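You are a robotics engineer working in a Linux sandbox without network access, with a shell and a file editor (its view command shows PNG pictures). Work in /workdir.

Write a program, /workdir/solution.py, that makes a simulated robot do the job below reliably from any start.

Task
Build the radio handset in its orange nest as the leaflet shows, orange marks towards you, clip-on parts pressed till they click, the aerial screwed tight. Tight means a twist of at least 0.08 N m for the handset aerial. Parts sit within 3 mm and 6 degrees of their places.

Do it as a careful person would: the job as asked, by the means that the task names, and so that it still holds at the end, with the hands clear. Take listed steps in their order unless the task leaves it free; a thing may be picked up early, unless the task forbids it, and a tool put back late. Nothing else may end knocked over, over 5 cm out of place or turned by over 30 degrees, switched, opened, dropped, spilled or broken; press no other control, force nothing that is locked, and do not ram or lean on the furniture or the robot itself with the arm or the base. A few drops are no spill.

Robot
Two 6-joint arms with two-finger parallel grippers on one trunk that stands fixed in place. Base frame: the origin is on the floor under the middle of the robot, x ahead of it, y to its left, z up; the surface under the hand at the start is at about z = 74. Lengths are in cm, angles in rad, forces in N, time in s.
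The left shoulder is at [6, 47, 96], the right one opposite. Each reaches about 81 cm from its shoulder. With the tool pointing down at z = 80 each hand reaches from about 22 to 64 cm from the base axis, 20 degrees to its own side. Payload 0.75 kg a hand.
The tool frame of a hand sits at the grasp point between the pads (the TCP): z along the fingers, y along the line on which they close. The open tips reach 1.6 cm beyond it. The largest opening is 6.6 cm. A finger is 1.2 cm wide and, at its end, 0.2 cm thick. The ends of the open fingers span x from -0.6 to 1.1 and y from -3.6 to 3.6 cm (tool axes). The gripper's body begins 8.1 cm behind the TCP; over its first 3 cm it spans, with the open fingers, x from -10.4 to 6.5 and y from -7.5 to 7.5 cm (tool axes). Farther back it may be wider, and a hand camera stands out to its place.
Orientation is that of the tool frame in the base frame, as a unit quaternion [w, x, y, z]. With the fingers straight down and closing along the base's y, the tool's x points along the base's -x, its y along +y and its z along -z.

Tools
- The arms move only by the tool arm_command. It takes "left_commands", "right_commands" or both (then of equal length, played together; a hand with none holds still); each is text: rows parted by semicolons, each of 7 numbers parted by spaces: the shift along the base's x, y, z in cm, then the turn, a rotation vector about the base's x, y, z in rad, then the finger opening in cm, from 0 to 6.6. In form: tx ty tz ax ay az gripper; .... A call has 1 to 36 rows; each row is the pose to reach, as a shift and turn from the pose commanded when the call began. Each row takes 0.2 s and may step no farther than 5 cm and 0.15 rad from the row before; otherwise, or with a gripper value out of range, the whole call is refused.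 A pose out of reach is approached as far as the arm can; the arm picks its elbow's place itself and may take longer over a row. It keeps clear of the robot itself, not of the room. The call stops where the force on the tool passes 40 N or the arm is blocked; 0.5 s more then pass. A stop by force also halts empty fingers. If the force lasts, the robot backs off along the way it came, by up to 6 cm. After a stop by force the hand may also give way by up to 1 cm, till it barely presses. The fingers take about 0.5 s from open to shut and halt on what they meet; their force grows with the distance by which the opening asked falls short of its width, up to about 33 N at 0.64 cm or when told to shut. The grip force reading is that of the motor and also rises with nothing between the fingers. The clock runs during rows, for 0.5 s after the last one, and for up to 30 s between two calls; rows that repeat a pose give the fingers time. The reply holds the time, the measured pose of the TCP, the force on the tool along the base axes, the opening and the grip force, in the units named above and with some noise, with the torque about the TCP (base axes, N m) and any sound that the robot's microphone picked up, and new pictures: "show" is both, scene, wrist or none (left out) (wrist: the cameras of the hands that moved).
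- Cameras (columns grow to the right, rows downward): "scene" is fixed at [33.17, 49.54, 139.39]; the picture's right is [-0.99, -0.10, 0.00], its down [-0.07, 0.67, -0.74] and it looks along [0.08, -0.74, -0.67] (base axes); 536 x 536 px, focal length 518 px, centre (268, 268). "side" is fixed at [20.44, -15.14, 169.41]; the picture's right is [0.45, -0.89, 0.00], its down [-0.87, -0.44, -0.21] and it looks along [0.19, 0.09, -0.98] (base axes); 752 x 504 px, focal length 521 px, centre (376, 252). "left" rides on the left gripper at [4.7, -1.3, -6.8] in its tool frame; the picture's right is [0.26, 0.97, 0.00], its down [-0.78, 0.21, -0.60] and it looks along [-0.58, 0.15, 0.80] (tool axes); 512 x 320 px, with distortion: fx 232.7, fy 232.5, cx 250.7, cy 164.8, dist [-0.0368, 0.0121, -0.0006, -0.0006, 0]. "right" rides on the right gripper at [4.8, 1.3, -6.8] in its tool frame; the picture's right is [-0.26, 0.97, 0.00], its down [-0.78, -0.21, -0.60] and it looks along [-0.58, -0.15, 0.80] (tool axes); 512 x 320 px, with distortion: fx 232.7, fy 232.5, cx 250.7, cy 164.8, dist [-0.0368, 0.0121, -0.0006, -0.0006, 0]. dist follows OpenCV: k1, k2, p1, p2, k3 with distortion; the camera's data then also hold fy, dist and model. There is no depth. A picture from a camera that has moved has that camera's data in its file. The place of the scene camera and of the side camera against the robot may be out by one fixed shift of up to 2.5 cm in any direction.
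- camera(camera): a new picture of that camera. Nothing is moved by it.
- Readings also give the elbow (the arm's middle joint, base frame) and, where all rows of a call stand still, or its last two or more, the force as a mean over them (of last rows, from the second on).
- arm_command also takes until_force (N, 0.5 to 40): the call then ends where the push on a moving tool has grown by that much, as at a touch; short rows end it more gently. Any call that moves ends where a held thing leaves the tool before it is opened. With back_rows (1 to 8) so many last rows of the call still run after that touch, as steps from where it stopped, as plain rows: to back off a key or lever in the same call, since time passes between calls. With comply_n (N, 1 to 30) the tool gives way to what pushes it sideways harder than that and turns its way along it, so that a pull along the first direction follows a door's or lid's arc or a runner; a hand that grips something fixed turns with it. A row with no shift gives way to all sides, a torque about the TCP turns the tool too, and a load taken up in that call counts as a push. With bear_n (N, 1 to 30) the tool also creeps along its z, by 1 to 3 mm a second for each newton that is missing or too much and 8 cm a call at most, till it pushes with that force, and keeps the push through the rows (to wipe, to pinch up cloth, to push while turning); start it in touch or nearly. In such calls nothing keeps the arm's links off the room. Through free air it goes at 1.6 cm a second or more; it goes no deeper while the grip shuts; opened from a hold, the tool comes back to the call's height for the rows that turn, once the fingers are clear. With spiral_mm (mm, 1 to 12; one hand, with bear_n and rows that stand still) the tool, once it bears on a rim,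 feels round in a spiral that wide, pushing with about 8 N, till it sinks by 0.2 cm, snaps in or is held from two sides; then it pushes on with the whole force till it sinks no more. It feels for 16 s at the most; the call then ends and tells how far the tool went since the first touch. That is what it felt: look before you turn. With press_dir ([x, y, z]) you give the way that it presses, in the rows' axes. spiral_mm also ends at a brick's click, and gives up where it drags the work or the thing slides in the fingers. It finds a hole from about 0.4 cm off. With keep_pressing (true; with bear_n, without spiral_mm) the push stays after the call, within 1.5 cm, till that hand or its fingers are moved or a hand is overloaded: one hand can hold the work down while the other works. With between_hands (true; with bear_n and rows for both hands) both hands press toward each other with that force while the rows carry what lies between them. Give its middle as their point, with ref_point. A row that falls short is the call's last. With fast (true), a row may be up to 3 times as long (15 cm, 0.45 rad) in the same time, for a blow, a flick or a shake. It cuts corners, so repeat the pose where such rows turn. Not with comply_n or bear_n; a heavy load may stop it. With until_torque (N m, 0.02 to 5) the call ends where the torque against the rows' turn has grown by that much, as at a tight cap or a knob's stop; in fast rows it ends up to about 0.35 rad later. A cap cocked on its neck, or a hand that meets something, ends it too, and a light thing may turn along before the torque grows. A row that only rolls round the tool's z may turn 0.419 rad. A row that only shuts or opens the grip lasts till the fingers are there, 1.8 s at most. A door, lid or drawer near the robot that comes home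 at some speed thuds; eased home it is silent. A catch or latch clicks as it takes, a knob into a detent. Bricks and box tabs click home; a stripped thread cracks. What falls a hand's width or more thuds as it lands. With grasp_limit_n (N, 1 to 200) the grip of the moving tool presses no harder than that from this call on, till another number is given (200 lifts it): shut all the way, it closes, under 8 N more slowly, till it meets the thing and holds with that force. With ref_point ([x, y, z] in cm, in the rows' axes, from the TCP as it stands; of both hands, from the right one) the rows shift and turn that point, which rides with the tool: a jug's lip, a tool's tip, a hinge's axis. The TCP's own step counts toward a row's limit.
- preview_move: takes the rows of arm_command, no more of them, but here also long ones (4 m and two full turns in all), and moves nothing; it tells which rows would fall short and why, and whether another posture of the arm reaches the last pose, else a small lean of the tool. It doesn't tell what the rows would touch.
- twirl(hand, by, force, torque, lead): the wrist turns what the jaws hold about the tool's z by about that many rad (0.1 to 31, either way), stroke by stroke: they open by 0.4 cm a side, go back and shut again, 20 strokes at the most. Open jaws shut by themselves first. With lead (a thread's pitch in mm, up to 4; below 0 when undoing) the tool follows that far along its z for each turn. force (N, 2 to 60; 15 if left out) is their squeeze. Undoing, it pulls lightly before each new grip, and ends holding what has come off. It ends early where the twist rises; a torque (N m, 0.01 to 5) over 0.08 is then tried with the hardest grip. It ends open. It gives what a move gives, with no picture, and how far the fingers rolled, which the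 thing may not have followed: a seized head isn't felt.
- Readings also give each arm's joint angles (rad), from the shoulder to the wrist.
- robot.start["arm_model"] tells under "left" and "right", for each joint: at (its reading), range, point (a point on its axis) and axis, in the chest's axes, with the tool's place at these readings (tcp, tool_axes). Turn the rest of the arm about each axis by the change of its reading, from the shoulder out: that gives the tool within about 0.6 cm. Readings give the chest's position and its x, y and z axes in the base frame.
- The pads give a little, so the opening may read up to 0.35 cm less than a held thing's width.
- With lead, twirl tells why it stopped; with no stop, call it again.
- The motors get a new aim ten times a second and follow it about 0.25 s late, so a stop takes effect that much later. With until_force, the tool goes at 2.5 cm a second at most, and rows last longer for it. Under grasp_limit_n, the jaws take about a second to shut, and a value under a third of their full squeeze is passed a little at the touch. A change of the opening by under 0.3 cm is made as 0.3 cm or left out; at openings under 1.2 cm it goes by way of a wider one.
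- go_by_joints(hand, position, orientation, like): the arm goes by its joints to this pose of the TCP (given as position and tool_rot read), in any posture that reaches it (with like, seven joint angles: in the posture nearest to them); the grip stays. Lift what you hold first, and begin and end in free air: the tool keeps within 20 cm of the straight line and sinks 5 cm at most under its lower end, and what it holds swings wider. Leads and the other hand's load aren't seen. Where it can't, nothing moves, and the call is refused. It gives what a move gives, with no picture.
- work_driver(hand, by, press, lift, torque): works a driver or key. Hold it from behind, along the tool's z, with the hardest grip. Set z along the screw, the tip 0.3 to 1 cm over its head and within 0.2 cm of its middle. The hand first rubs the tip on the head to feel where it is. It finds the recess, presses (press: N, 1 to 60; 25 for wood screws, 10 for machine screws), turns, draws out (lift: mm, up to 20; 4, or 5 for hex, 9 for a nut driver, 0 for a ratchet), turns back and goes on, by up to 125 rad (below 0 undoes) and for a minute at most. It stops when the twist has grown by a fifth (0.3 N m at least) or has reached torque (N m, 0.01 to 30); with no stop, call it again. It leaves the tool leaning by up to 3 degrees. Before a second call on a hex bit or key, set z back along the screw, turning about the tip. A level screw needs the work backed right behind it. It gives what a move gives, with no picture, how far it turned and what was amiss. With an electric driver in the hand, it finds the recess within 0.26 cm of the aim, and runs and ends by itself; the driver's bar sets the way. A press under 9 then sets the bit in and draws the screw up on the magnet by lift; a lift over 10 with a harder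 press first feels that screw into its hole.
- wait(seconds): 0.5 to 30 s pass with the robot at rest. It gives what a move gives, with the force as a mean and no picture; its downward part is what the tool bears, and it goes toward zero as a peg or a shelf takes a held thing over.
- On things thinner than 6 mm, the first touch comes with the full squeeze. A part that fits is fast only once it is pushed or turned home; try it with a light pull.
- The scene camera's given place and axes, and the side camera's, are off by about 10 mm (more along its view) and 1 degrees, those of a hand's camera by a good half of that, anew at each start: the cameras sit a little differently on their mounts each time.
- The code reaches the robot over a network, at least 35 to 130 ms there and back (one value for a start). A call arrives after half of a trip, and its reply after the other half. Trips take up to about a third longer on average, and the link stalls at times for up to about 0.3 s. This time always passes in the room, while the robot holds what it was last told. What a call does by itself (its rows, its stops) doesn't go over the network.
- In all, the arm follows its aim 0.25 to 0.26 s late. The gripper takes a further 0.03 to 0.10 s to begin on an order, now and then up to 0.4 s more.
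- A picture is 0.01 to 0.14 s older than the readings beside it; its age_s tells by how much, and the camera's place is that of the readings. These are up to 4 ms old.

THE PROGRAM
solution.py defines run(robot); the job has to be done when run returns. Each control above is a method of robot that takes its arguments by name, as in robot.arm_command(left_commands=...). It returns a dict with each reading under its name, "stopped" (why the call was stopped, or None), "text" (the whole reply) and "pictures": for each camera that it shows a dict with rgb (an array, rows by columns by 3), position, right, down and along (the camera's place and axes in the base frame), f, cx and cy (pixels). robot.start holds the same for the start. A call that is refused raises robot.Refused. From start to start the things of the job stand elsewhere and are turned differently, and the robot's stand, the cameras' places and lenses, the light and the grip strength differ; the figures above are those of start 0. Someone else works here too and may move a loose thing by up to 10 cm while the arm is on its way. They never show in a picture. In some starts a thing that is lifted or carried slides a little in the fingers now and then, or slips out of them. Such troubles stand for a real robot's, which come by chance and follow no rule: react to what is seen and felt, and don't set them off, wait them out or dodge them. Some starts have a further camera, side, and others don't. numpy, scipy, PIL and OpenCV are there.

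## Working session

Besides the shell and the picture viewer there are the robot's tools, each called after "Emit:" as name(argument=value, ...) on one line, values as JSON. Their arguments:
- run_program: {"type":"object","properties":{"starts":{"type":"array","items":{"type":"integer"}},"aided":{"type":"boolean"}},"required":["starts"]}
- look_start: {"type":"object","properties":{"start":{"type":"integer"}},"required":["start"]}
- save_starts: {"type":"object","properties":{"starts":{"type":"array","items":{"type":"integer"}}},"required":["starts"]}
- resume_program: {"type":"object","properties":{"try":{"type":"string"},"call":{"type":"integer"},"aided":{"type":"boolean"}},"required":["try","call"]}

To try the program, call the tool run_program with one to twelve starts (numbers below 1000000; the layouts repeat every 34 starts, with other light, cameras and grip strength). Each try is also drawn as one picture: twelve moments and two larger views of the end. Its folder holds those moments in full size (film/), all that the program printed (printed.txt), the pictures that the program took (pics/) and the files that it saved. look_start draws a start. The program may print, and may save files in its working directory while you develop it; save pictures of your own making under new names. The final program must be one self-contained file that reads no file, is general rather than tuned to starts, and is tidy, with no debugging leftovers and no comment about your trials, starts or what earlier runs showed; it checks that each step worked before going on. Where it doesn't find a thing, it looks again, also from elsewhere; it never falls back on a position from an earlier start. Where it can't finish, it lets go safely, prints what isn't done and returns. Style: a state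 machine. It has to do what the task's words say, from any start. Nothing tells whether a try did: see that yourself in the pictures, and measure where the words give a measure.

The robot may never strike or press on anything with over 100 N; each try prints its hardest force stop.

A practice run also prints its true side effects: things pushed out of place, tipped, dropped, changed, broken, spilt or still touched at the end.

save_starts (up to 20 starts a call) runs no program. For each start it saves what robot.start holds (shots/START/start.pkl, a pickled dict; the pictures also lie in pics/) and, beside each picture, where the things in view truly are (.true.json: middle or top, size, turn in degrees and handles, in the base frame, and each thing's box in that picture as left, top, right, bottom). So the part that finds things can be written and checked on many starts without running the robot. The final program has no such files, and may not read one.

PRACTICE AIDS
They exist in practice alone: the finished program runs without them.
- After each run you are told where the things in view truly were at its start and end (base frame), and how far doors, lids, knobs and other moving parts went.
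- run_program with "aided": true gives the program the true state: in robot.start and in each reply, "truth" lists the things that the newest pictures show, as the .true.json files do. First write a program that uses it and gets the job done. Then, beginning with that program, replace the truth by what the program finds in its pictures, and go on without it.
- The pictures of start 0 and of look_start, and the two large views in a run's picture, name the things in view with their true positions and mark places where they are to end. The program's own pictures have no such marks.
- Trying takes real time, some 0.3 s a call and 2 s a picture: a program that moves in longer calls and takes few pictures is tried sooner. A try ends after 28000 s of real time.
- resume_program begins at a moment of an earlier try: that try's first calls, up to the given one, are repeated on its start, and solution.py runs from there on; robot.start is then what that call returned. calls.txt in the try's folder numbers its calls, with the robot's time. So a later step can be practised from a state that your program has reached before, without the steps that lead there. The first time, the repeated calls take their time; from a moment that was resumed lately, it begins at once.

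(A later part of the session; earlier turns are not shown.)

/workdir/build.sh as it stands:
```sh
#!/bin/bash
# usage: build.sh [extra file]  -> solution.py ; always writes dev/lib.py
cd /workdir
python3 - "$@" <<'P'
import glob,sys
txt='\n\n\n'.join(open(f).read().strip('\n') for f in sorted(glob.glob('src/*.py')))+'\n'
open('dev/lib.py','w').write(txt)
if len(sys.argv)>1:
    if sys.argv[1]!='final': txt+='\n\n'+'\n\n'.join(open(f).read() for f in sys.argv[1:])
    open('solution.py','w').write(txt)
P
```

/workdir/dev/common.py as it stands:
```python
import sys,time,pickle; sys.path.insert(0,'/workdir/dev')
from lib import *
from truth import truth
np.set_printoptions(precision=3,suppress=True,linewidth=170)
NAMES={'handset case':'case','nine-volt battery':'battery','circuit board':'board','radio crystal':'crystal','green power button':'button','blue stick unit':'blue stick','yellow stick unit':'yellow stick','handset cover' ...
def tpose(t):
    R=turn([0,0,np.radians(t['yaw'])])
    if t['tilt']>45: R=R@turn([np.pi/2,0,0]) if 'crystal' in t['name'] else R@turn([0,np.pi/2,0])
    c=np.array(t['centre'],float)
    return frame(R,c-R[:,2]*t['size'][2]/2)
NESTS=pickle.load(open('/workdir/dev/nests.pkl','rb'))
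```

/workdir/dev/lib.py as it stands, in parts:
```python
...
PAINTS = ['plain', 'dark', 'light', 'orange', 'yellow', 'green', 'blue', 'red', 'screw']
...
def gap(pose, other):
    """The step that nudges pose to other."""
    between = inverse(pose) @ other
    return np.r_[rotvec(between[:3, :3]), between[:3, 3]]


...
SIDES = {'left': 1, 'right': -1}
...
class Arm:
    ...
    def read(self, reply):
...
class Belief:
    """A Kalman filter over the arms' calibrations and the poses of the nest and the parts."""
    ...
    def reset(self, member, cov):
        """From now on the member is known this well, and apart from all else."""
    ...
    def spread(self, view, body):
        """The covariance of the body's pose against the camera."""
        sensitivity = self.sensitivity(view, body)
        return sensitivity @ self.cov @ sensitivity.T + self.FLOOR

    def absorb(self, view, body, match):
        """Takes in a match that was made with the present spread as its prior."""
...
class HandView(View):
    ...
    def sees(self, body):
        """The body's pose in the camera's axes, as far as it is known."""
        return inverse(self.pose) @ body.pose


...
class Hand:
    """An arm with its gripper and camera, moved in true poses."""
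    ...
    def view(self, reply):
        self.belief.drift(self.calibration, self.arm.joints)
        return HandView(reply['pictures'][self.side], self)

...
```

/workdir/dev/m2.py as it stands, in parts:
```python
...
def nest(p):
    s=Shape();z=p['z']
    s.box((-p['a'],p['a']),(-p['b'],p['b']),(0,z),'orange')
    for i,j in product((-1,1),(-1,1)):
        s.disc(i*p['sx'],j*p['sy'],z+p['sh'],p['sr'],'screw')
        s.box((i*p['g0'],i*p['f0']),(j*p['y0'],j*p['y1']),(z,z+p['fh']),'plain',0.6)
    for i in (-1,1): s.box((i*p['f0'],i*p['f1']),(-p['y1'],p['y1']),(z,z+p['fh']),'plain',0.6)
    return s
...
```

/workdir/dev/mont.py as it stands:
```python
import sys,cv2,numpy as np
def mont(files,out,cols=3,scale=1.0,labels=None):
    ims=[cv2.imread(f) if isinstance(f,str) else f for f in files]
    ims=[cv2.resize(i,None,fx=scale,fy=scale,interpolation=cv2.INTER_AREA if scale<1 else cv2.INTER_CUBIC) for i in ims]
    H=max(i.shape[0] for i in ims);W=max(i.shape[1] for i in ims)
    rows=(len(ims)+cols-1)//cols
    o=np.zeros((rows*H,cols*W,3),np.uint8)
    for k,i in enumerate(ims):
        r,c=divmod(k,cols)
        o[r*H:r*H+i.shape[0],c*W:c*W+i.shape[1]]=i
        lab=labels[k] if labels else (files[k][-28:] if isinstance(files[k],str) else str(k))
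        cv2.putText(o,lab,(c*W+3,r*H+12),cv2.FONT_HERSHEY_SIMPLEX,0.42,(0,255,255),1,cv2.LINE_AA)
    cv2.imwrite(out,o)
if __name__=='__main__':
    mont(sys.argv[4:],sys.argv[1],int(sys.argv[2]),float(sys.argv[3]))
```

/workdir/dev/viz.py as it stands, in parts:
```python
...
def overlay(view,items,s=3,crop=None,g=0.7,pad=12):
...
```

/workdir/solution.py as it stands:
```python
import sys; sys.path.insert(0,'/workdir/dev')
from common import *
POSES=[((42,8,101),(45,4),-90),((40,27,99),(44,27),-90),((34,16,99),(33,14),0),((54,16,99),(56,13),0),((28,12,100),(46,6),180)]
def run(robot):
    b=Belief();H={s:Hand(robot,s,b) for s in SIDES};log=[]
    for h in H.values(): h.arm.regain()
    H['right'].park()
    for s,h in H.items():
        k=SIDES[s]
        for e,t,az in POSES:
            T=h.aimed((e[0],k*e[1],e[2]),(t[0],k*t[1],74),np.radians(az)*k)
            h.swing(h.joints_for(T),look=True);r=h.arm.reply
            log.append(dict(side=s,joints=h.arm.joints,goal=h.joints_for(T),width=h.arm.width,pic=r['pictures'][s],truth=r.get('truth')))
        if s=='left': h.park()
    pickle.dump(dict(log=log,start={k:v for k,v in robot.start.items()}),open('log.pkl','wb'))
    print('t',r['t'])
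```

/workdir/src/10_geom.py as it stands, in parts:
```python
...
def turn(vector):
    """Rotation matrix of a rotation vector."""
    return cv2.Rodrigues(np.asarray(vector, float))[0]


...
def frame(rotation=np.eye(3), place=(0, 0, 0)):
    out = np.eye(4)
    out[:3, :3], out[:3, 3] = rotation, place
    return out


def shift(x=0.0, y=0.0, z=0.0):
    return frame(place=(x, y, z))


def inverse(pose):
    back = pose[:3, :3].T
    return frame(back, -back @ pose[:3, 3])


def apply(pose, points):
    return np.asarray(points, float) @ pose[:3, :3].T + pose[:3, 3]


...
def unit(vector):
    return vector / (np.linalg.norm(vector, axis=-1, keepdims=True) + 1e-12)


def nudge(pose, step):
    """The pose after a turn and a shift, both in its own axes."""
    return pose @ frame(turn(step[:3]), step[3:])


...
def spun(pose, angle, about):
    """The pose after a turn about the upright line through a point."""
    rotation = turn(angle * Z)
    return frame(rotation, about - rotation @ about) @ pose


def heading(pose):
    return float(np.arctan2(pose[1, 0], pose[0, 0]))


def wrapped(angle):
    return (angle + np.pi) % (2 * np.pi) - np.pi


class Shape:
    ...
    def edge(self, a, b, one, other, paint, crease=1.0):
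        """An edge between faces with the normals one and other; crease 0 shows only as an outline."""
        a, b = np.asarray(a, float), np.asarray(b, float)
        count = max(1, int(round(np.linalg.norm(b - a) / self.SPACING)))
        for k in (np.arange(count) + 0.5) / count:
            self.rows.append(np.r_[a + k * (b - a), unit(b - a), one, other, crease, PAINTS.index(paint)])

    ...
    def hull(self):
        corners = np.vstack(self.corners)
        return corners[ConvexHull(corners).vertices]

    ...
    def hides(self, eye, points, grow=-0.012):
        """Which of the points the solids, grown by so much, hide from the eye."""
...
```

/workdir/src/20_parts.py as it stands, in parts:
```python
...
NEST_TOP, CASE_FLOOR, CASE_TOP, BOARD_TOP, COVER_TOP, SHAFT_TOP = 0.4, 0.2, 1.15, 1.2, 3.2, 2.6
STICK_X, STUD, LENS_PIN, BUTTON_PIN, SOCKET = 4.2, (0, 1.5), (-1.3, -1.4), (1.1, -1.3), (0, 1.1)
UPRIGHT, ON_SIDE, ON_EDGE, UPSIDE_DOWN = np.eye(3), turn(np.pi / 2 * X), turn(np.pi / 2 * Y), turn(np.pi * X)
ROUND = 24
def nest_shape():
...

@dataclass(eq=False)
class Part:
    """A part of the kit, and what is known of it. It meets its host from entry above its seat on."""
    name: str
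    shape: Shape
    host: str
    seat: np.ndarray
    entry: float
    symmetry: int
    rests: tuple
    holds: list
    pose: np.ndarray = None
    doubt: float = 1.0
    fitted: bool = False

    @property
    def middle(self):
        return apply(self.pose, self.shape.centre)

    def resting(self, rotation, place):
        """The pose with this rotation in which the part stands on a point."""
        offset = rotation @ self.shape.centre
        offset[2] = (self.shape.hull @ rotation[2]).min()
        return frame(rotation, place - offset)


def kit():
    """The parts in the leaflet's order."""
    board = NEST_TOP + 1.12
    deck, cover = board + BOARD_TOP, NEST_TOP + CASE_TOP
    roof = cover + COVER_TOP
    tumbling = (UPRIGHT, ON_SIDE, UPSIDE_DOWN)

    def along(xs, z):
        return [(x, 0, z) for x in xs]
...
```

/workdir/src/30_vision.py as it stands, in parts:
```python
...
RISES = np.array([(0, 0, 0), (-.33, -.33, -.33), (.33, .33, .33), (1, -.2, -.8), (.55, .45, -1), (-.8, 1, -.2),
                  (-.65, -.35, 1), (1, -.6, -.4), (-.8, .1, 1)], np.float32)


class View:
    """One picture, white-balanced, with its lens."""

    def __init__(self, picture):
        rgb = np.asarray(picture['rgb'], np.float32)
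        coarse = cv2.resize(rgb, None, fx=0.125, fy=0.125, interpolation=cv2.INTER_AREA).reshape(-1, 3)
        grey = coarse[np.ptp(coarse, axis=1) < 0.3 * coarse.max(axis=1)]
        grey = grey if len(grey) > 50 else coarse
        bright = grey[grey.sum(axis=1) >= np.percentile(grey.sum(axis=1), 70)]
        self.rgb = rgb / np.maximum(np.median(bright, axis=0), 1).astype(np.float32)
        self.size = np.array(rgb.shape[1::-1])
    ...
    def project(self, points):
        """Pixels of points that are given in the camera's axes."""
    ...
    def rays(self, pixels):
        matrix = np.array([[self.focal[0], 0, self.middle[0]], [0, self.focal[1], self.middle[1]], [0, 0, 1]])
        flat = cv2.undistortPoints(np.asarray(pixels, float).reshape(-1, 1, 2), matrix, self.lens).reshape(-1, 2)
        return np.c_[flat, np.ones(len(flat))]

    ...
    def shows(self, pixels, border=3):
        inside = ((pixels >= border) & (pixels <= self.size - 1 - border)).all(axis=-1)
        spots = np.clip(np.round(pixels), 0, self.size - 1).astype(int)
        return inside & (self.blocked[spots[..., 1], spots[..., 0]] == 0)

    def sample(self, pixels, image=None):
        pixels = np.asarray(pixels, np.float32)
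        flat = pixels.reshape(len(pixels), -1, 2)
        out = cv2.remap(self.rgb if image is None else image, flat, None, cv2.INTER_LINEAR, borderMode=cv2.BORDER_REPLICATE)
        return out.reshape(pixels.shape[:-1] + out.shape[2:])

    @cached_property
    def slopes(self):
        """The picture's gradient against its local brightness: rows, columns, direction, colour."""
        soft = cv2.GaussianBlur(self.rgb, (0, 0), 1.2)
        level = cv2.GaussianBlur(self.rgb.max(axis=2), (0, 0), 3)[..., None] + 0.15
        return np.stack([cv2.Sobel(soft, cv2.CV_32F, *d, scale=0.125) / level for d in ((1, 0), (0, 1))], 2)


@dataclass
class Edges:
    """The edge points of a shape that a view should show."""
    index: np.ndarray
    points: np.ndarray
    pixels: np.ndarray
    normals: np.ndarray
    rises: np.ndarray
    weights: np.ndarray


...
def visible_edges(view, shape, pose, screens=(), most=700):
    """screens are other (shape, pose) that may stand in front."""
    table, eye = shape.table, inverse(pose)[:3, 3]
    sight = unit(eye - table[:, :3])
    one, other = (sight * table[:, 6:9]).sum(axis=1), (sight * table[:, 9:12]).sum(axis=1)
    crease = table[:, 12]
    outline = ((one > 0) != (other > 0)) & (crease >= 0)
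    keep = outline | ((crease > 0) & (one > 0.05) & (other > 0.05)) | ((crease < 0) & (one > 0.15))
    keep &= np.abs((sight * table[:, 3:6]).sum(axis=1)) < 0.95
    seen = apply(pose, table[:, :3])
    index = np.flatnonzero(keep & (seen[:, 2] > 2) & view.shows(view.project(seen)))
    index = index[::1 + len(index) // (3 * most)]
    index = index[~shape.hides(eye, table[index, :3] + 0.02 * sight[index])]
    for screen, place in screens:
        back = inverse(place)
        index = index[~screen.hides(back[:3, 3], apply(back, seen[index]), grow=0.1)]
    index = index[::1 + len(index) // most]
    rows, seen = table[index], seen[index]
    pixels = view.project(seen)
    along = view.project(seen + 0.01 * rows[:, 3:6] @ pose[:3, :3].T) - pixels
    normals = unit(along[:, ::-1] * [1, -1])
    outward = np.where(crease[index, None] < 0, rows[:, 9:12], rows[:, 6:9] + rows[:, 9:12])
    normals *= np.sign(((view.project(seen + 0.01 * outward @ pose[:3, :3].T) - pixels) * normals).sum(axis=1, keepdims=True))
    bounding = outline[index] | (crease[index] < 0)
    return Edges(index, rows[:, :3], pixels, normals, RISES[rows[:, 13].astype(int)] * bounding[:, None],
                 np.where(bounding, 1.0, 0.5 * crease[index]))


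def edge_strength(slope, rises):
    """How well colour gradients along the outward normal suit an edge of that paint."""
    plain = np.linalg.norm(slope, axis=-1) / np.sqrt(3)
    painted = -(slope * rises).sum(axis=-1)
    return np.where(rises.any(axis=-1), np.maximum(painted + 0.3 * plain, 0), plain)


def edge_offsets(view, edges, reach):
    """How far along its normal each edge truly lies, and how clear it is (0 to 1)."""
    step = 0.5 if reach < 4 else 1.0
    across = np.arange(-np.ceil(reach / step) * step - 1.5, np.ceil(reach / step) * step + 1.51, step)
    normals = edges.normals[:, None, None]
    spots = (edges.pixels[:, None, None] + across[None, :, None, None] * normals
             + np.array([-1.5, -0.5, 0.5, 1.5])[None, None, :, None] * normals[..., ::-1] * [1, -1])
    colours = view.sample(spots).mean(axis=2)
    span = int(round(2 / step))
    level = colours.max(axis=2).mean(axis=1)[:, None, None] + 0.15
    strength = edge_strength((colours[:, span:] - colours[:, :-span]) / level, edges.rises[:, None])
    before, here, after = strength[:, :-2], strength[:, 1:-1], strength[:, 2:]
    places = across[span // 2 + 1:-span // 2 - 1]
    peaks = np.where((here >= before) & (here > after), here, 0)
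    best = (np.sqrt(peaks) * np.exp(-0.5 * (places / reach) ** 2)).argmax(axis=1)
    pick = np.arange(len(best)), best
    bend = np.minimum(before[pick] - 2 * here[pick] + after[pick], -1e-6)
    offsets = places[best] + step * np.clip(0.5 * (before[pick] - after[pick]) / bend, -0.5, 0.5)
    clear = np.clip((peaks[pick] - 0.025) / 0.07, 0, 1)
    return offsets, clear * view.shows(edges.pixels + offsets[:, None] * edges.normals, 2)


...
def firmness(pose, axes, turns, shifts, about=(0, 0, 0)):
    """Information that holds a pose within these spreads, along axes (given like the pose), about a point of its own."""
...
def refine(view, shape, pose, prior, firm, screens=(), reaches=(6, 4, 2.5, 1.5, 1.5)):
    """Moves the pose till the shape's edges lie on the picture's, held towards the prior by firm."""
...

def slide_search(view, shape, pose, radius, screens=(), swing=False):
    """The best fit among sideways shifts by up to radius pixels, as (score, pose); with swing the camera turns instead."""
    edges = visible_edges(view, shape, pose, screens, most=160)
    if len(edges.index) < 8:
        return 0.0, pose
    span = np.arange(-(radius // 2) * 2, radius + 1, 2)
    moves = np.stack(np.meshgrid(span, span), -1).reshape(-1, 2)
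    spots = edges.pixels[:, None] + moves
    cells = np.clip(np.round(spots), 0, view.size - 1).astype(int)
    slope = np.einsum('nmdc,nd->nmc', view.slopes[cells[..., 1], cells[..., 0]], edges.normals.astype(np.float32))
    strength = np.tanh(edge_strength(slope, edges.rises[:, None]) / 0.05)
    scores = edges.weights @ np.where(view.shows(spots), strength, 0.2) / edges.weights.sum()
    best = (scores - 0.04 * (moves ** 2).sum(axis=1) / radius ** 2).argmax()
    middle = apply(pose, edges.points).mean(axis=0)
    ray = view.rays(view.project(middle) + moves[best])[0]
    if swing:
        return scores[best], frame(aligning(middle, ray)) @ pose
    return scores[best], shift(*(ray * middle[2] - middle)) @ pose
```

View /workdir/tmp/a.png

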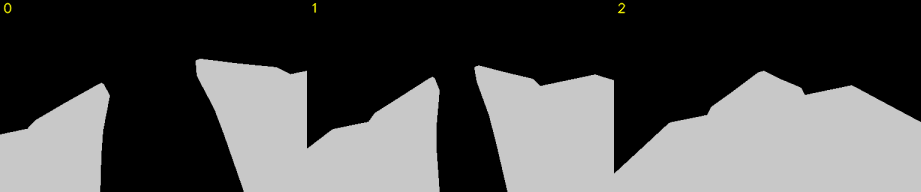

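```bash
cd /workdir; python3 - <<'E'
p='/workdir/src/20_parts.py';s=open(p).read()
a=s.index('@dataclass(eq=False)\nclass Part');b=s.index('def kit():')
s=s[:a]+'''class Body:
    """A rigid thing, with its pose on its carrier: the floor (None), the nest or a hand."""

    def __init__(self, name, shape):
        self.name, self.shape = name, shape
        self.carrier = self.local = None

    @property
    def known(self):
        return self.local is not None

    @property
    def pose(self):
        return self.local if self.carrier is None else self.carrier.pose @ self.local

    @property
    def middle(self):
        return apply(self.pose, self.shape.centre)

    def correct(self, step):
        if self.known:
            self.local = nudge(self.local, step)

    def resting(self, rotation, place):
        """The pose with this rotation in which the thing stands on a point."""
        offset = rotation @ self.shape.centre
        offset[2] = (self.shape.hull @ rotation[2]).min()
        return frame(rotation, place - offset)


class Part(Body):
    """A part of the kit. It meets its host from entry above its seat on, and looks alike in so many turns."""

    def __init__(self, name, shape, host, seat, entry, symmetry, rests, holds):
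        super().__init__(name, shape)
        self.host, self.seat, self.entry, self.symmetry, self.rests, self.holds = host, seat, entry, symmetry, rests, holds
        self.fitted = False


'''+s[b:]
open(p,'w').write(s)
p='/workdir/src/30_vision.py';s=open(p).read()
s=s.replace('''    @cached_property
    def slopes(self):''','''    @cached_property
    def paints(self):
        """For each pixel and paint, how well the one suits the other (0 to 1)."""
        soft = cv2.GaussianBlur(self.rgb, (0, 0), 0.8)
        hue, value = cv2.cvtColor(soft, cv2.COLOR_RGB2HSV)[..., 0], soft.max(axis=2)
        vivid = np.clip((np.ptp(soft, axis=2) / (value + 0.1) - 0.17) / 0.18, 0, 1)
        greys = [np.clip(level / 0.2, 0, 1) * (1 - vivid) for level in (0.62 - value, value - 0.42)]
        tints = [np.clip(1.5 - np.abs((hue - middle + 180) % 360 - 180) / width, 0, 1) * vivid for middle, width in HUES]
        return np.stack([1 - vivid, *greys, *tints], -1)

    @cached_property
    def slopes(self):''')
s=s.replace('''

class View:''','''HUES = ((21, 11), (47, 12), (140, 35), (220, 25), (354, 13))


class View:''',1)
s=s.replace("np.float32)\nHUES","np.float32)\n# The middle and half width of the hues from orange to red, in degrees.\nHUES")
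s+='''

def paint_agreement(view, shape, pose, screens=()):
    """How well the shape's paints are seen where they should be (0 to 1); None where none is in view."""
    dots, eye = np.array(shape.dots).reshape(-1, 7), inverse(pose)[:3, 3]
    sight, seen = unit(eye - dots[:, :3]), apply(pose, dots[:, :3])
    shown = ((sight * dots[:, 3:6]).sum(axis=1) > 0.2) & view.shows(view.project(seen))
    shown &= ~shape.hides(eye, dots[:, :3] + 0.05 * dots[:, 3:6])
    for screen, place in screens:
        back = inverse(place)
        shown &= ~screen.hides(back[:3, 3], apply(back, seen))
    if not shown.any():
        return None
    columns, rows = np.round(view.project(seen[shown])).astype(int).T
    paints = dots[shown, 6].astype(int)
    suits = view.paints[rows, columns, paints]
    return np.mean([suits[paints == paint].mean() for paint in np.unique(paints)])
'''
open(p,'w').write(s)
E
cat > src/60_scene.py <<'E'
# ---------------------------------------------------------------- finding things and keeping track of them

TABLE = 74.0
ORTHO = 0.25
# What gives a thing away from above: its paint, the height and half width of the spot, and the spot's place on it.
TELLS = {'nest': ('orange', 0.4, 4.4, (0, 0, NEST_TOP)), 'case': ('dark', 0.8, 3.2, (0, 0, 0.8)),
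         'battery': ('orange', 1.2, 1.6, (-0.2, 0, 0.85)), 'board': ('green', 1.2, 2.8, (0, 0, BOARD_TOP)),
         'button': ('green', 0.7, 0.8, (0, 0, 1.2)), 'crystal': ('edgy', 0.6, 0.8, (0, 0, 0.7)),
         'blue stick': ('blue', 1.5, 1.0, (0, 0, 0.6)), 'yellow stick': ('yellow', 1.5, 1.0, (0, 0, 0.6)),
         'cover': ('dark', COVER_TOP, 1.0, (STICK_X, 0, COVER_TOP)), 'aerial': ('dark', 1.2, 1.0, (0, 0, 1.1)),
         'lens': ('red', 0.7, 0.6, (0, 0, 0.65)), 'blue cap': ('blue', 0.8, 0.9, (0, 0, 0.7)),
         'yellow cap': ('yellow', 0.8, 0.9, (0, 0, 0.7))}


def spreads(pose, axes, turns, shifts, about=(0, 0, 0)):
    return np.linalg.inv(firmness(pose, axes, turns, shifts, about))


def silhouette(view, shape, pose):
    return cv2.convexHull(np.round(view.project(apply(pose, shape.hull))).astype(np.int32))


def pixel_doubt(view, shape, pose, cov):
    """By how many pixels the shape's corners may be out."""
    corners = shape.hull[::1 + len(shape.hull) // 8]
    seen = apply(pose, corners)
    moves = [view.project(apply(nudge(pose, 0.01 * step), corners)) - view.project(seen) for step in np.linalg.cholesky(cov).T]
    return 100 * np.sqrt(np.square(moves).sum(axis=(0, 2)).mean() / 2)


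@dataclass
class Sighting:
    """A pose at which a thing may be (in the nest's axes), and how much speaks for it."""
    local: np.ndarray
    merit: float


class Scene:
    """The nest and the parts, as the hands' cameras have shown them."""

    def __init__(self, belief):
        self.belief = belief
        self.nest, self.parts = Body('nest', nest_shape()), kit()
        self.named = {body.name: body for body in (self.nest, *self.parts)}

    @property
    def level(self):
        return self.nest.pose[2, 3] if self.nest.known else TABLE

    def others(self, view, body):
        return [other for other in self.named.values()
                if other is not body and other.known and other.carrier in (None, self.nest, view.hand)]

    def screens(self, view, body, pose):
        """The things that may hide some of a body at this pose in the camera's axes."""
        x, y, w, h = cv2.boundingRect(silhouette(view, body.shape, pose))
        found = []
        for other in self.others(view, body):
            place = view.sees(other)
            a, b, c, d = cv2.boundingRect(silhouette(view, other.shape, place))
            if apply(place, other.shape.hull)[:, 2].min() > 0.5 and a < x + w and x < a + c and b < y + h and y < b + d:
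                found.append((other.shape, place))
        return found

    def judge(self, view, body, pose, cov, screens, slide=True):
        """The best match near a pose that is known this well, and its merit (0 to 1)."""
        firm, doubt = np.linalg.inv(cov), pixel_doubt(view, body.shape, pose, cov)
        starts = [pose]
        if slide and doubt > 1.5:
            starts.append(slide_search(view, body.shape, pose, int(min(3 * doubt + 2, 40)), screens)[1])
        reaches = (6, 4, 2.5, 1.5, 1.5) if doubt > 1.5 else (3, 2, 1.5)
        match = max((refine(view, body.shape, start, pose, firm, screens, reaches) for start in starts), key=lambda m: m.count)
        paint = paint_agreement(view, body.shape, match.pose, screens)
        return match, match.share * (0.8 if paint is None else 0.2 + 0.8 * paint)

    def track(self, view, body):
        """Refines what is known of a body and of the camera; gives the match's merit, or None if too little shows."""
        pose = view.sees(body)
        if apply(pose, body.shape.centre)[2] < 3:
            return None
        screens = self.screens(view, body, pose)
        if len(visible_edges(view, body.shape, pose, screens).index) < 16:
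            return None
        match, merit = self.judge(view, body, pose, self.belief.spread(view, body), screens)
        if merit > 0.4:
            self.belief.absorb(view, body, match)
        return merit

    def seeds(self, view, body, most=3):
        """Places in a view that have the body's paint and about its size."""
        paint, height, size, _ = TELLS[body.name]
        eye = view.pose[:3, 3]
        span = np.arange(-36, 36, ORTHO)
        grid = np.stack([*np.meshgrid(eye[0] + span, eye[1] + span), np.full((len(span),) * 2, self.level + height)], -1)
        seen = apply(inverse(view.pose), grid)
        pixels = view.project(seen)
        taken = np.zeros_like(view.blocked)
        for other in self.others(view, body):
            if apply(view.sees(other), other.shape.hull)[:, 2].min() > 0.5:
                cv2.fillConvexPoly(taken, silhouette(view, other.shape, view.sees(other)), 1)
        if paint == 'edgy':
            layer = np.minimum(np.linalg.norm(view.slopes.mean(axis=3), axis=2) / 0.05, 1) * view.paints[..., 0]
        else:
            layer = view.paints[..., PAINTS.index(paint)]
        free = view.shows(pixels) & (seen[..., 2] > 2) & (view.sample(pixels, cv2.dilate(taken, np.ones((7, 7)))) == 0)
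        free = (free & (grid[..., 0] > 15) & (grid[..., 0] < 72) & (np.abs(grid[..., 1]) < 50)).astype(np.float32)
        layer = view.sample(pixels, np.ascontiguousarray(layer)) * free
        inner, outer = (cv2.GaussianBlur(layer, (0, 0), k * size / ORTHO) for k in (0.7, 1.6))
        response = inner - 1.3 * outer
        peaks = (response >= cv2.dilate(response, np.ones((int(2 * size / ORTHO) | 1,) * 2))) & (response > 0.07)
        return grid[peaks][np.argsort(-response[peaks])[:most]]

    def lying(self, view, body, pose, place=0.5, yaw=0.15):
        """The covariance, against the camera, of a thing that rests on the table at about this pose."""
        sensitivity = view.hand.calibration.sensitivity(view.joints, view.pose @ pose)
        slot = self.belief.slots[view.hand.calibration]
        cov = spreads(pose, view.pose[:3, :3].T, (0.02, 0.02, yaw), (place, place, 0.15), body.shape.centre)
        return cov + (0 if self.nest.known else sensitivity @ self.belief.cov[slot, slot] @ sensitivity.T)

    def scan(self, view, body, seed, rests, most=4):
        """The best matches of a body that rests in one of these ways with its tell at about the seed."""
        _, _, size, spot = TELLS[body.name]
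        scale = view.focal[0] / np.linalg.norm(seed - view.pose[:3, 3])
        back, tried = inverse(view.pose), []
        screens = self.screens(view, body, back @ body.resting(np.eye(3), seed * [1, 1, 0] + self.level * Z))
        for rest in rests:
            radius = np.linalg.norm(((body.shape.hull - spot) @ rest.T)[:, :2], axis=1).max()
            turns = getattr(body, 'symmetry', 2) if abs(rest[2, 2]) > 0.9 else 1
            count = 1 if turns == ROUND else max(3, int(np.ceil(max(16, 1.3 * radius * scale) / turns)))
            for k in range(count):
                pose = body.resting(turn(2 * np.pi * k / count / turns * Z) @ rest, self.level * Z)
                pose = shift(*(seed - apply(pose, spot))[:2]) @ pose
                score, pose = slide_search(view, body.shape, back @ pose, int(min(0.9 * size * scale + 2, 36)), screens)
                tried.append((score + 0.3 * (paint_agreement(view, body.shape, pose, screens) or 0), pose))
        tried.sort(key=lambda entry: -entry[0])
        poses = [pose for _, pose in tried[:most]]
        poses += [pose @ spun(np.eye(4), np.pi, body.shape.centre) for pose in poses[:1] if body.name == 'cover']
        return sorted((self.judge(view, body, pose, self.lying(view, body, pose), screens, slide=False) for pose in poses),
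                      key=lambda entry: -entry[1])

    def find_nest(self, view):
        """Takes the nest from a view, if it shows it."""
        found = [entry for seed in self.seeds(view, self.nest, 2) for entry in self.scan(view, self.nest, seed, (UPRIGHT,))]
        match, merit = max(found, key=lambda entry: entry[1] * entry[0].count, default=(None, 0))
        if merit < 0.55 or match.count < 110:
            return False
        pose = view.pose @ match.pose
        yaw = wrapped(2 * heading(pose) + np.pi) / 2 - np.pi / 2
        self.nest.local = frame(turn(yaw * Z), [*pose[:2, 3], TABLE])
        self.belief.reset(self.nest, np.diag(np.square([1e-4, 1e-4, 0.15, 3, 3, 0.5])))
        pose = match.pose @ frame(turn(np.pi * round(wrapped(yaw - heading(pose)) / np.pi) * Z))
        prior = view.sees(self.nest)
        firm = np.linalg.inv(self.belief.spread(view, self.nest))
        self.belief.absorb(view, self.nest, refine(view, self.nest.shape, pose, prior, firm))
        return True
E
./build.sh; cat > dev/off.py <<'E'
from common import *
import viz,glob
from mont import mont
class R: pass
def load(f):
    d=pickle.load(open(f,'rb'));R.start=d['start'];b=Belief();H={s:Hand(R,s,b) for s in SIDES};return d['log'],b,H
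def view_of(l,H):
    h=H[l['side']];h.arm.joints=l['joints'];h.arm.width=l['width'];return h.view({'pictures':{h.side:l['pic']}})
E
cat > dev/c2.py <<'E'
from off import *
for f in sorted(glob.glob('../runs/014_*/log.pkl')):
    s=int(f.split('start')[1].split('/')[0]);log,b,H=load(f);sc=Scene(b);out=[];t=time.time()
    for l in log:
        v=view_of(l,H)
        if not sc.nest.known:
            r=[(round(e[1],2),int(e[0].count)) for seed in sc.seeds(v,sc.nest,2) for e in sc.scan(v,sc.nest,seed,(UPRIGHT,))[:1]]
            out.append(str(r)+'F'*sc.find_nest(v))
        else:
            p0=v.sees(sc.nest);d=pixel_doubt(v,sc.nest.shape,p0,b.spread(v,sc.nest));m=sc.track(v,sc.nest);g=gap(p0,v.sees(sc.nest))
            out.append('-' if m is None else '%.2f(%.0f|%.1f,%.1f)'%(m,d,np.degrees(np.linalg.norm(g[:3])),np.linalg.norm(g[3:])))
    print(s,' '.join(out),(sc.nest.pose[:3,3]-[*NESTS[s][:2],74]).round(1) if sc.nest.known else None,'%.0fs'%(time.time()-t))
E
cd dev; OPENBLAS_NUM_THREADS=1 python3 c2.py
```

```text
0 [(np.float64(0.69), 362), (np.float64(0.09), 153)]F - 0.61(14|2.6,2.6) 0.55(5|0.7,0.4) 0.61(2|0.3,0.1) 0.35(21|0.0,0.0) 0.80(24|6.9,3.1) 0.65(10|4.1,3.9) 0.74(3|0.2,0.3) 0.76(2|0.1,0.2) [ 1.   0.6 -0.3] 16s
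10 [(np.float64(0.65), 260), (np.float64(0.65), 260)]F - 0.66(13|0.9,0.4) 0.79(4|0.3,0.4) 0.63(2|0.4,0.2) 0.61(22|2.5,1.1) 0.62(4|0.7,0.5) 0.63(8|1.5,1.5) 0.74(2|0.9,0.4) 0.66(2|0.2,0.2) [0.3 0.1 0.4] 18s
13 [(np.float64(0.3), 158), (np.float64(0.19), 172)] [] [(np.float64(0.43), 195)] [(np.float64(0.11), 81)] [(np.float64(0.25), 181), (np.float64(0.5), 213)] [(np.float64(0.68), 234)]F 0.75(6|0.3,0.3) 0.84(6|2.0,1.6) 0.84(2|0.3,0.2) 0.79(2|0.1,0.1) [-0.7  1.   0.1] 49s
16 [(np.float64(0.68), 249), (np.float64(0.68), 252)]F 0.68(6|1.5,0.4) 0.75(7|3.3,2.4) 0.70(2|0.3,0.2) 0.77(2|0.2,0.2) 0.80(22|1.6,1.4) - 0.70(10|2.2,2.1) 0.56(3|0.2,0.7) 0.74(2|0.7,0.3) [ 0.5 -0.4 -0. ] 25s
21 [(np.float64(0.8), 298), (np.float64(0.8), 298)]F - 0.81(11|2.2,1.6) 0.74(3|0.1,0.3) 0.84(2|0.4,0.2) 0.74(21|1.4,0.5) 0.80(4|0.2,0.2) 0.86(7|0.7,0.3) 0.85(2|0.3,0.2) 0.78(2|0.2,0.1) [-0.2  0.7  0.4] 19s
24 [(np.float64(0.57), 228), (np.float64(0.75), 292)]F - 0.48(13|2.3,2.3) 0.21(3|0.0,0.0) 0.77(2|1.1,0.7) 0.73(21|3.7,1.3) 0.76(4|0.2,0.3) 0.82(7|0.6,0.4) 0.83(2|0.3,0.2) 0.78(2|0.2,0.2) [ 1.2 -0.6 -0.2] 18s
28 [(np.float64(0.76), 316), (np.float64(0.76), 316)]F - 0.66(14|1.1,0.6) 0.74(4|0.3,0.2) 0.76(2|0.2,0.2) 0.77(22|3.0,2.1) 0.79(3|0.6,0.2) 0.64(8|0.8,0.7) 0.71(2|0.7,0.3) 0.73(1|0.3,0.1) [0.3 0.3 0.3] 17s
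3 [(np.float64(0.77), 271)]F 0.73(5|0.5,0.5) 0.71(8|0.7,0.4) 0.73(2|0.1,0.3) 0.73(2|0.3,0.2) 0.87(23|1.8,2.3) - 0.59(11|1.6,1.3) 0.83(4|0.6,0.3) 0.76(2|0.2,0.3) [-0.4 -0.6 -0.1] 16s
30 [(np.float64(0.67), 246), (np.float64(0.67), 245)]F 0.67(6|1.1,1.2) 0.73(7|1.7,1.3) 0.71(2|0.1,0.1) 0.72(2|0.1,0.1) 0.86(23|1.3,1.4) - 0.77(10|2.8,2.2) 0.68(3|0.5,0.6) 0.80(2|0.6,0.3) [0.2 0.1 0.3] 28s
32 [(np.float64(0.77), 352), (np.float64(0.18), 210)]F - 0.77(14|2.9,2.8) 0.80(4|0.3,0.1) 0.72(2|0.1,0.1) 0.75(21|5.2,1.0) 0.82(3|1.1,0.6) 0.77(7|1.1,1.0) 0.77(2|0.6,0.2) 0.79(2|0.3,0.2) [ 0.6 -0.1 -0.2] 16s
5 [(np.float64(0.77), 279), (np.float64(0.11), 30)]F 0.85(6|0.6,0.2) 0.66(9|1.3,1.3) 0.75(2|0.5,0.4) 0.73(2|0.3,0.1) 0.78(23|2.7,1.4) - 0.63(11|2.0,1.4) 0.75(4|1.1,0.3) 0.73(2|0.5,0.3) [-0.   0.6  0. ] 23s
8 [(np.float64(0.69), 253)]F 0.71(6|0.7,0.5) 0.74(7|2.5,1.6) 0.70(2|0.2,0.1) 0.69(2|0.3,0.3) 0.71(22|2.3,0.5) - 0.67(11|0.9,0.9) 0.57(4|0.4,0.3) 0.70(2|0.6,0.2) [ 0.3  1.7 -0.2] 19s
```

```bash
cd /workdir/dev; cat > c3.py <<'E'
from off import *
import cProfile,pstats
log,b,H=load('../runs/014_start13/log.pkl');sc=Scene(b);ims=[]
pr=cProfile.Profile();pr.enable()
for l in (log[0],log[2],log[4]):
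    v=view_of(l,H);r=sorted([e for seed in sc.seeds(v,sc.nest,2) for e in sc.scan(v,sc.nest,seed,(UPRIGHT,))],key=lambda e:-e[1]);ims.append(viz.overlay(v,[(sc.nest.shape,r[0][0].pose)],1))
pr.disable();pstats.Stats(pr).sort_stats('tottime').print_stats(8)
mont(ims,'../tmp/a.png',3)
E
OPENBLAS_NUM_THREADS=1 python3 c3.py | cut -c1-150 | tail -16
```

```text
         256507 function calls (254666 primitive calls) in 22.104 seconds

   Ordered by: internal time
   List reduced from 298 to 8 due to restriction <8>

   ncalls  tottime  percall  cumtime  percall filename:lineno(function)
      228   10.057    0.044   10.057    0.044 {built-in method numpy._core._multiarray_umath.c_einsum}
     7745    2.880    0.000    2.880    0.000 {method 'reduce' of 'numpy.ufunc' objects}
      228    2.267    0.010   19.517    0.086 /workdir/dev/lib.py:610(slide_search)
      913    1.068    0.001    2.755    0.003 /workdir/dev/lib.py:465(shows)
      331    0.935    0.003    2.760    0.008 /workdir/dev/lib.py:542(edge_strength)
     5230    0.391    0.000    0.391    0.000 {method 'astype' of 'numpy.ndarray' objects}
     2320    0.377    0.000    0.467    0.000 /workdir/dev/lib.py:444(project)
```

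View /workdir/tmp/a.png

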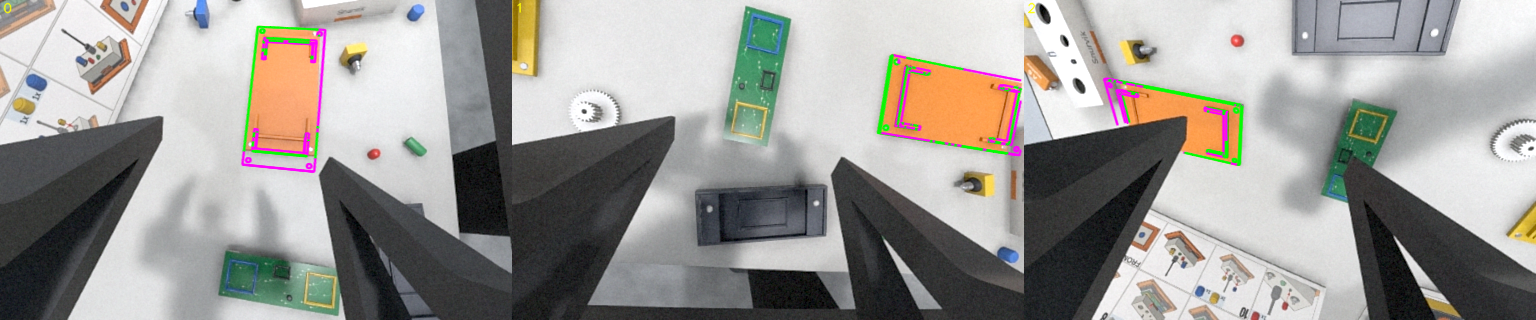

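```bash
cd /workdir; python3 - <<'E'
p='/workdir/src/30_vision.py';s=open(p).read()
a=s.index('    @cached_property\n    def slopes');b=s.index('@dataclass\nclass Edges')
s=s[:a]+'''    @cached_property
    def slopes(self):
        """The gradient against the local brightness, with a border: its products xx, xy, yy, and what it is for each paint."""
        soft = cv2.GaussianBlur(self.rgb, (0, 0), 1.2)
        level = cv2.GaussianBlur(self.rgb.max(axis=2), (0, 0), 3)[..., None] + 0.15
        dx, dy = (cv2.copyMakeBorder(cv2.Sobel(soft, cv2.CV_32F, *d, scale=0.125) / level, *[FARTHEST] * 4, cv2.BORDER_CONSTANT)
                  for d in ((1, 0), (0, 1)))
        third = np.full(3, 1 / 3, np.float32)
        return ((dx * dx) @ third, (dx * dy) @ third, (dy * dy) @ third), (dx @ RISES.T, dy @ RISES.T)

    @cached_property
    def hidden(self):
        return np.pad(self.blocked > 0, FARTHEST, constant_values=True)


'''+s[b:]
s=s.replace("    rises: np.ndarray\n","    paints: np.ndarray\n")
s=s.replace("RISES[rows[:, 13].astype(int)] * bounding[:, None]","rows[:, 13].astype(int) * bounding")
a=s.index('def edge_strength');b=s.index('def edge_offsets')
s=s[:a]+'''def edge_strength(plain, rise, paints):
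    """How well a gradient along the outward normal, of this size and this rise of the paint, suits an edge."""
    return np.where(paints[:, None] > 0, np.maximum(0.3 * plain - rise, 0), plain)


'''+s[b:]
s=s.replace('''    strength = edge_strength((colours[:, span:] - colours[:, :-span]) / level, edges.rises[:, None])
''','''    slope = (colours[:, span:] - colours[:, :-span]) / level
    strength = edge_strength(np.linalg.norm(slope, axis=2) / np.sqrt(3), (slope @ RISES[edges.paints, :, None])[..., 0], edges.paints)
''')
a=s.index('def slide_search');b=s.index('def paint_agreement')
s=s[:a]+'''def slide_search(view, shape, pose, radius, screens=()):
    """The best fit among sideways shifts by up to radius pixels, as (score, pose)."""
    edges = visible_edges(view, shape, pose, screens, most=130)
    if len(edges.index) < 8:
        return 0.0, pose
    radius = int(min(radius, FARTHEST))
    step = 2 if radius < 20 else 3
    span = np.arange(-(radius // step) * step, radius + 1, step)
    moves = np.stack(np.meshgrid(span, span), -1).reshape(-1, 2)
    strides = [1, view.hidden.shape[1]]
    cells = ((np.round(edges.pixels).astype(int) + FARTHEST) @ strides)[:, None] + moves @ strides
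    (xx, xy, yy), (dx, dy) = view.slopes
    x, y = edges.normals.T.astype(np.float32)[..., None]
    plain = np.sqrt(np.abs(x * x * xx.take(cells) + 2 * x * y * xy.take(cells) + y * y * yy.take(cells)))
    painted = cells * len(RISES) + edges.paints[:, None]
    strength = np.tanh(edge_strength(plain, x * dx.take(painted) + y * dy.take(painted), edges.paints) / 0.05)
    scores = edges.weights @ np.where(view.hidden.take(cells), 0.2, strength) / edges.weights.sum()
    best = (scores - 0.04 * (moves ** 2).sum(axis=1) / radius ** 2).argmax()
    middle = apply(pose, edges.points).mean(axis=0)
    ray = view.rays(view.project(middle) + moves[best])[0]
    return scores[best], shift(*(ray * middle[2] - middle)) @ pose


'''+s[b:]
s=s.replace("(354, 13))\n","(354, 13))\nFARTHEST = 40\n")
open(p,'w').write(s)
p='/workdir/src/60_scene.py';s=open(p).read()
s=s.replace("int(min(3 * doubt + 2, 40))","3 * doubt + 2").replace("int(min(0.9 * size * scale + 2, 36))","0.9 * size * scale + 2")
s=s.replace("reaches = (6, 4, 2.5, 1.5, 1.5) if doubt > 1.5 else (3, 2, 1.5)","reaches = (14, 10, 7, 5, 3, 2, 1.5, 1.5)[np.searchsorted([-8, -6, -3, -1.5], -doubt):]")
s=s.replace("layer = np.minimum(np.linalg.norm(view.slopes.mean(axis=3), axis=2) / 0.05, 1) * view.paints[..., 0]","xx, _, yy = view.slopes[0]\n            layer = np.minimum(np.sqrt(xx + yy) / 0.05, 1)[FARTHEST:-FARTHEST, FARTHEST:-FARTHEST] * view.paints[..., 0]")
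open(p,'w').write(s)
E
./build.sh; cd dev; sed -i 's/(round(e\[1\],2),/(round(float(e[1]),2),/' c2.py; OPENBLAS_NUM_THREADS=1 python3 c2.py
```

```text
0 [(0.69, 365), (0.11, 76)]F - 0.61(14|2.6,2.6) 0.55(5|0.7,0.4) 0.60(2|0.3,0.1) 0.73(21|7.5,2.3) 0.80(4|1.7,0.8) 0.65(6|3.2,2.1) 0.73(2|0.3,0.3) 0.76(2|0.3,0.4) [ 0.9  0.4 -0.5] 6s
10 [(0.65, 259), (0.65, 259)]F - 0.66(13|0.8,0.4) 0.80(4|0.3,0.4) 0.63(2|0.4,0.2) 0.62(22|2.5,1.1) 0.62(4|0.6,0.5) 0.63(8|1.6,1.6) 0.74(2|0.9,0.4) 0.66(2|0.2,0.2) [0.3 0.1 0.4] 6s
13 [(0.3, 156), (0.15, 180)] [] [(0.53, 220)] [(0.12, 124)] [(0.25, 181), (0.55, 222)] [(0.71, 246)]F 0.74(6|0.3,0.3) 0.84(6|2.0,1.6) 0.85(2|0.3,0.2) 0.79(2|0.1,0.1) [-0.7  1.   0.1] 15s
16 [(0.68, 248), (0.68, 248)]F 0.68(6|1.6,0.4) 0.75(7|3.3,2.4) 0.70(2|0.3,0.2) 0.77(2|0.2,0.2) 0.80(22|1.7,1.5) - 0.74(10|2.5,2.2) 0.74(3|0.5,0.5) 0.75(2|0.6,0.2) [ 0.5 -0.3  0. ] 7s
21 [(0.8, 298), (0.8, 299)]F - 0.81(11|2.2,1.6) 0.74(3|0.1,0.3) 0.83(2|0.4,0.2) 0.74(21|1.4,0.5) 0.81(4|0.2,0.2) 0.86(7|0.9,0.5) 0.84(2|0.2,0.2) 0.78(2|0.2,0.1) [-0.2  0.7  0.4] 6s
24 [(0.76, 293), (0.76, 293)]F - 0.66(13|2.7,2.6) 0.66(3|0.8,1.0) 0.63(2|0.2,0.1) 0.73(20|2.9,0.9) 0.76(4|0.7,0.4) 0.83(7|1.1,1.0) 0.82(2|0.1,0.1) 0.78(2|0.2,0.1) [ 0.3  0.1 -0. ] 6s
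28 [(0.76, 316), (0.76, 316)]F - 0.66(14|1.0,0.6) 0.73(4|0.3,0.3) 0.76(2|0.2,0.2) 0.77(22|2.9,2.1) 0.79(3|0.5,0.2) 0.65(8|1.1,0.8) 0.72(2|0.6,0.3) 0.73(1|0.2,0.1) [0.3 0.3 0.3] 6s
3 [(0.77, 271)]F 0.73(5|0.5,0.5) 0.67(8|1.1,0.4) 0.73(2|0.4,0.3) 0.73(2|0.3,0.2) 0.87(23|1.8,2.5) - 0.64(11|2.1,1.4) 0.83(4|0.8,0.6) 0.76(2|0.3,0.3) [-0.5 -0.6 -0.1] 5s
30 [(0.67, 245), (0.67, 246)]F 0.67(6|1.1,1.2) 0.73(7|1.7,1.3) 0.71(2|0.1,0.1) 0.72(2|0.1,0.1) 0.86(23|1.3,1.4) - 0.80(10|2.7,2.2) 0.68(3|0.5,0.7) 0.80(2|0.5,0.3) [0.2 0.1 0.3] 7s
32 [(0.77, 352), (0.12, 147)]F - 0.77(14|2.9,2.8) 0.80(4|0.3,0.1) 0.72(2|0.1,0.1) 0.75(21|5.3,1.0) 0.82(3|1.1,0.5) 0.77(7|1.1,1.0) 0.77(2|0.6,0.2) 0.79(2|0.3,0.2) [ 0.6 -0.1 -0.2] 6s
5 [(0.77, 278), (0.16, 35)]F 0.85(6|0.6,0.2) 0.67(9|1.3,1.3) 0.75(2|0.5,0.4) 0.73(2|0.3,0.1) 0.78(23|2.7,1.4) - 0.72(11|1.9,1.4) 0.76(3|0.6,0.3) 0.73(2|0.5,0.2) [-0.4  0.5  0.2] 6s
8 [(0.68, 256)]F 0.72(6|1.1,0.5) 0.74(7|1.9,1.2) 0.70(2|0.2,0.1) 0.69(2|0.2,0.2) 0.71(22|2.3,0.5) - 0.67(11|1.0,1.0) 0.56(4|0.4,0.3) 0.70(2|0.6,0.2) [ 0.3  1.6 -0.1] 5s
```

```bash
cd /workdir; python3 - <<'E'
p='/workdir/src/60_scene.py';s=open(p).read()
a=s.index('    def judge');b=s.index('    def track')
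s=s[:a]+'''    def judge(self, view, body, pose, cov, screens):
        """The best match near a pose that is known this well, and its merit (0 to 1)."""
        firm, doubt = np.linalg.inv(cov), pixel_doubt(view, body.shape, pose, cov)
        starts = [pose]
        if doubt > 1.5:
            centre = apply(pose, body.shape.centre)
            along = centre @ pose[:3, :3]
            scale = np.sqrt(along @ cov[3:, 3:] @ along) / (centre @ centre)
            vague = scale * np.ptp(silhouette(view, body.shape, pose), axis=0).max() > 3
            starts += [slide_search(view, body.shape, shift(*(k * scale * centre)) @ pose, 3 * doubt + 2, screens)[1]
                       for k in ((-1.4, 0, 1.4) if vague else (0,))]
        reaches = (10, 7, 5, 3, 2, 1.5, 1.5)[np.searchsorted([-8, -5, -1.5], -doubt):]
        match = max((refine(view, body.shape, start, pose, firm, screens, reaches) for start in starts), key=lambda m: m.count)
        paint = paint_agreement(view, body.shape, match.pose, screens)
        return match, match.share * (0.8 if paint is None else 0.2 + 0.8 * paint)

'''+s[b:]
s=s.replace(", screens, slide=False)",", screens)").replace("place=0.5, yaw=0.15","place=0.2, yaw=0.1")
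s=s.replace('''        poses = [pose for _, pose in tried[:most]]
''','''        poses = [pose for score, pose in tried[:most] if score > tried[0][0] - 0.15]
''')
open(p,'w').write(s)
E
./build.sh; cd dev; OPENBLAS_NUM_THREADS=1 python3 c2.py | cut -c1-200
```

```text
0 [(0.69, 366), (0.12, 163)]F - 0.61(14|2.6,2.6) 0.55(5|0.7,0.4) 0.61(2|0.3,0.1) 0.73(21|7.5,2.3) 0.80(4|1.6,0.8) 0.64(6|3.1,2.0) 0.73(2|0.3,0.3) 0.76(2|0.3,0.4) [ 0.9  0.4 -0.5] 9s
10 [(0.65, 259), (0.65, 259)]F - 0.66(13|0.8,0.4) 0.80(4|0.3,0.4) 0.63(2|0.4,0.2) 0.62(22|2.6,1.1) 0.62(4|0.6,0.5) 0.63(8|1.4,1.5) 0.74(2|0.9,0.4) 0.66(2|0.2,0.2) [0.3 0.1 0.4] 11s
13 [(0.78, 301), (0.16, 172)]F - 0.75(12|0.9,0.6) - 0.77(2|0.4,0.2) 0.36(19|0.0,0.0) 0.75(24|3.5,2.5) 0.84(8|3.7,3.2) 0.84(2|0.6,0.3) 0.79(2|0.7,0.6) [ 0.1 -0.2  0.4] 11s
16 [(0.68, 248), (0.68, 249)]F 0.68(6|1.6,0.4) 0.75(7|3.3,2.4) 0.70(2|0.3,0.2) 0.77(2|0.2,0.2) 0.80(22|1.7,1.4) - 0.74(10|2.6,2.2) 0.74(3|0.5,0.5) 0.75(2|0.6,0.2) [ 0.5 -0.3  0. ] 10s
21 [(0.8, 299), (0.8, 299)]F - 0.81(11|2.2,1.6) 0.74(3|0.1,0.3) 0.83(2|0.4,0.2) 0.74(21|1.4,0.5) 0.81(4|0.2,0.2) 0.86(7|0.9,0.5) 0.83(2|0.3,0.2) 0.78(2|0.2,0.1) [-0.2  0.7  0.4] 8s
24 [(0.76, 293), (0.76, 293)]F - 0.56(13|2.2,2.5) 0.26(3|0.0,0.0) 0.63(2|0.6,0.5) 0.73(21|3.3,1.0) 0.76(4|0.4,0.3) 0.83(7|0.7,0.6) 0.82(2|0.2,0.2) 0.78(2|0.2,0.2) [ 0.9 -0.3 -0.2] 9s
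28 [(0.76, 316), (0.76, 316)]F - 0.66(14|1.0,0.6) 0.73(4|0.3,0.3) 0.76(2|0.2,0.2) 0.77(22|3.0,2.1) 0.79(3|0.5,0.2) 0.65(8|1.0,0.8) 0.72(2|0.6,0.3) 0.73(1|0.2,0.1) [0.2 0.3 0.3] 9s
3 [(0.77, 272)]F 0.73(5|0.5,0.5) 0.65(8|0.6,0.5) 0.73(2|0.2,0.2) 0.73(2|0.3,0.2) 0.87(23|1.9,2.2) - 0.63(11|2.2,1.5) 0.83(4|0.8,0.5) 0.76(2|0.3,0.3) [-0.4 -0.8  0. ] 6s
30 [(0.67, 245), (0.67, 246)]F 0.67(6|1.1,1.2) 0.73(7|1.7,1.3) 0.71(2|0.1,0.1) 0.72(2|0.1,0.1) 0.86(23|1.3,1.4) - 0.80(10|2.7,2.2) 0.68(3|0.5,0.7) 0.80(2|0.5,0.3) [0.2 0.1 0.3] 9s
32 [(0.77, 352), (0.13, 184)]F - 0.77(14|2.9,2.8) 0.80(4|0.3,0.1) 0.72(2|0.1,0.0) 0.73(21|5.0,1.1) 0.80(3|2.0,0.8) 0.76(7|3.5,2.3) 0.76(2|1.2,0.6) 0.79(2|0.5,0.4) [0.9 0.1 0.4] 8s
5 [(0.77, 277), (0.25, 71)]F 0.85(6|0.6,0.2) 0.67(9|1.3,1.3) 0.75(2|0.5,0.4) 0.73(2|0.3,0.1) 0.78(23|2.7,1.4) - 0.72(11|1.9,1.4) 0.76(3|0.6,0.3) 0.73(2|0.5,0.2) [-0.4  0.5  0.2] 9s
8 [(0.69, 256)]F 0.71(6|0.9,0.5) 0.74(7|2.2,1.4) 0.70(2|0.2,0.1) 0.69(2|0.3,0.2) 0.71(22|2.3,0.5) - 0.67(11|1.0,0.9) 0.54(4|0.5,0.5) 0.70(2|0.6,0.2) [ 0.2  1.6 -0.1] 8s
```

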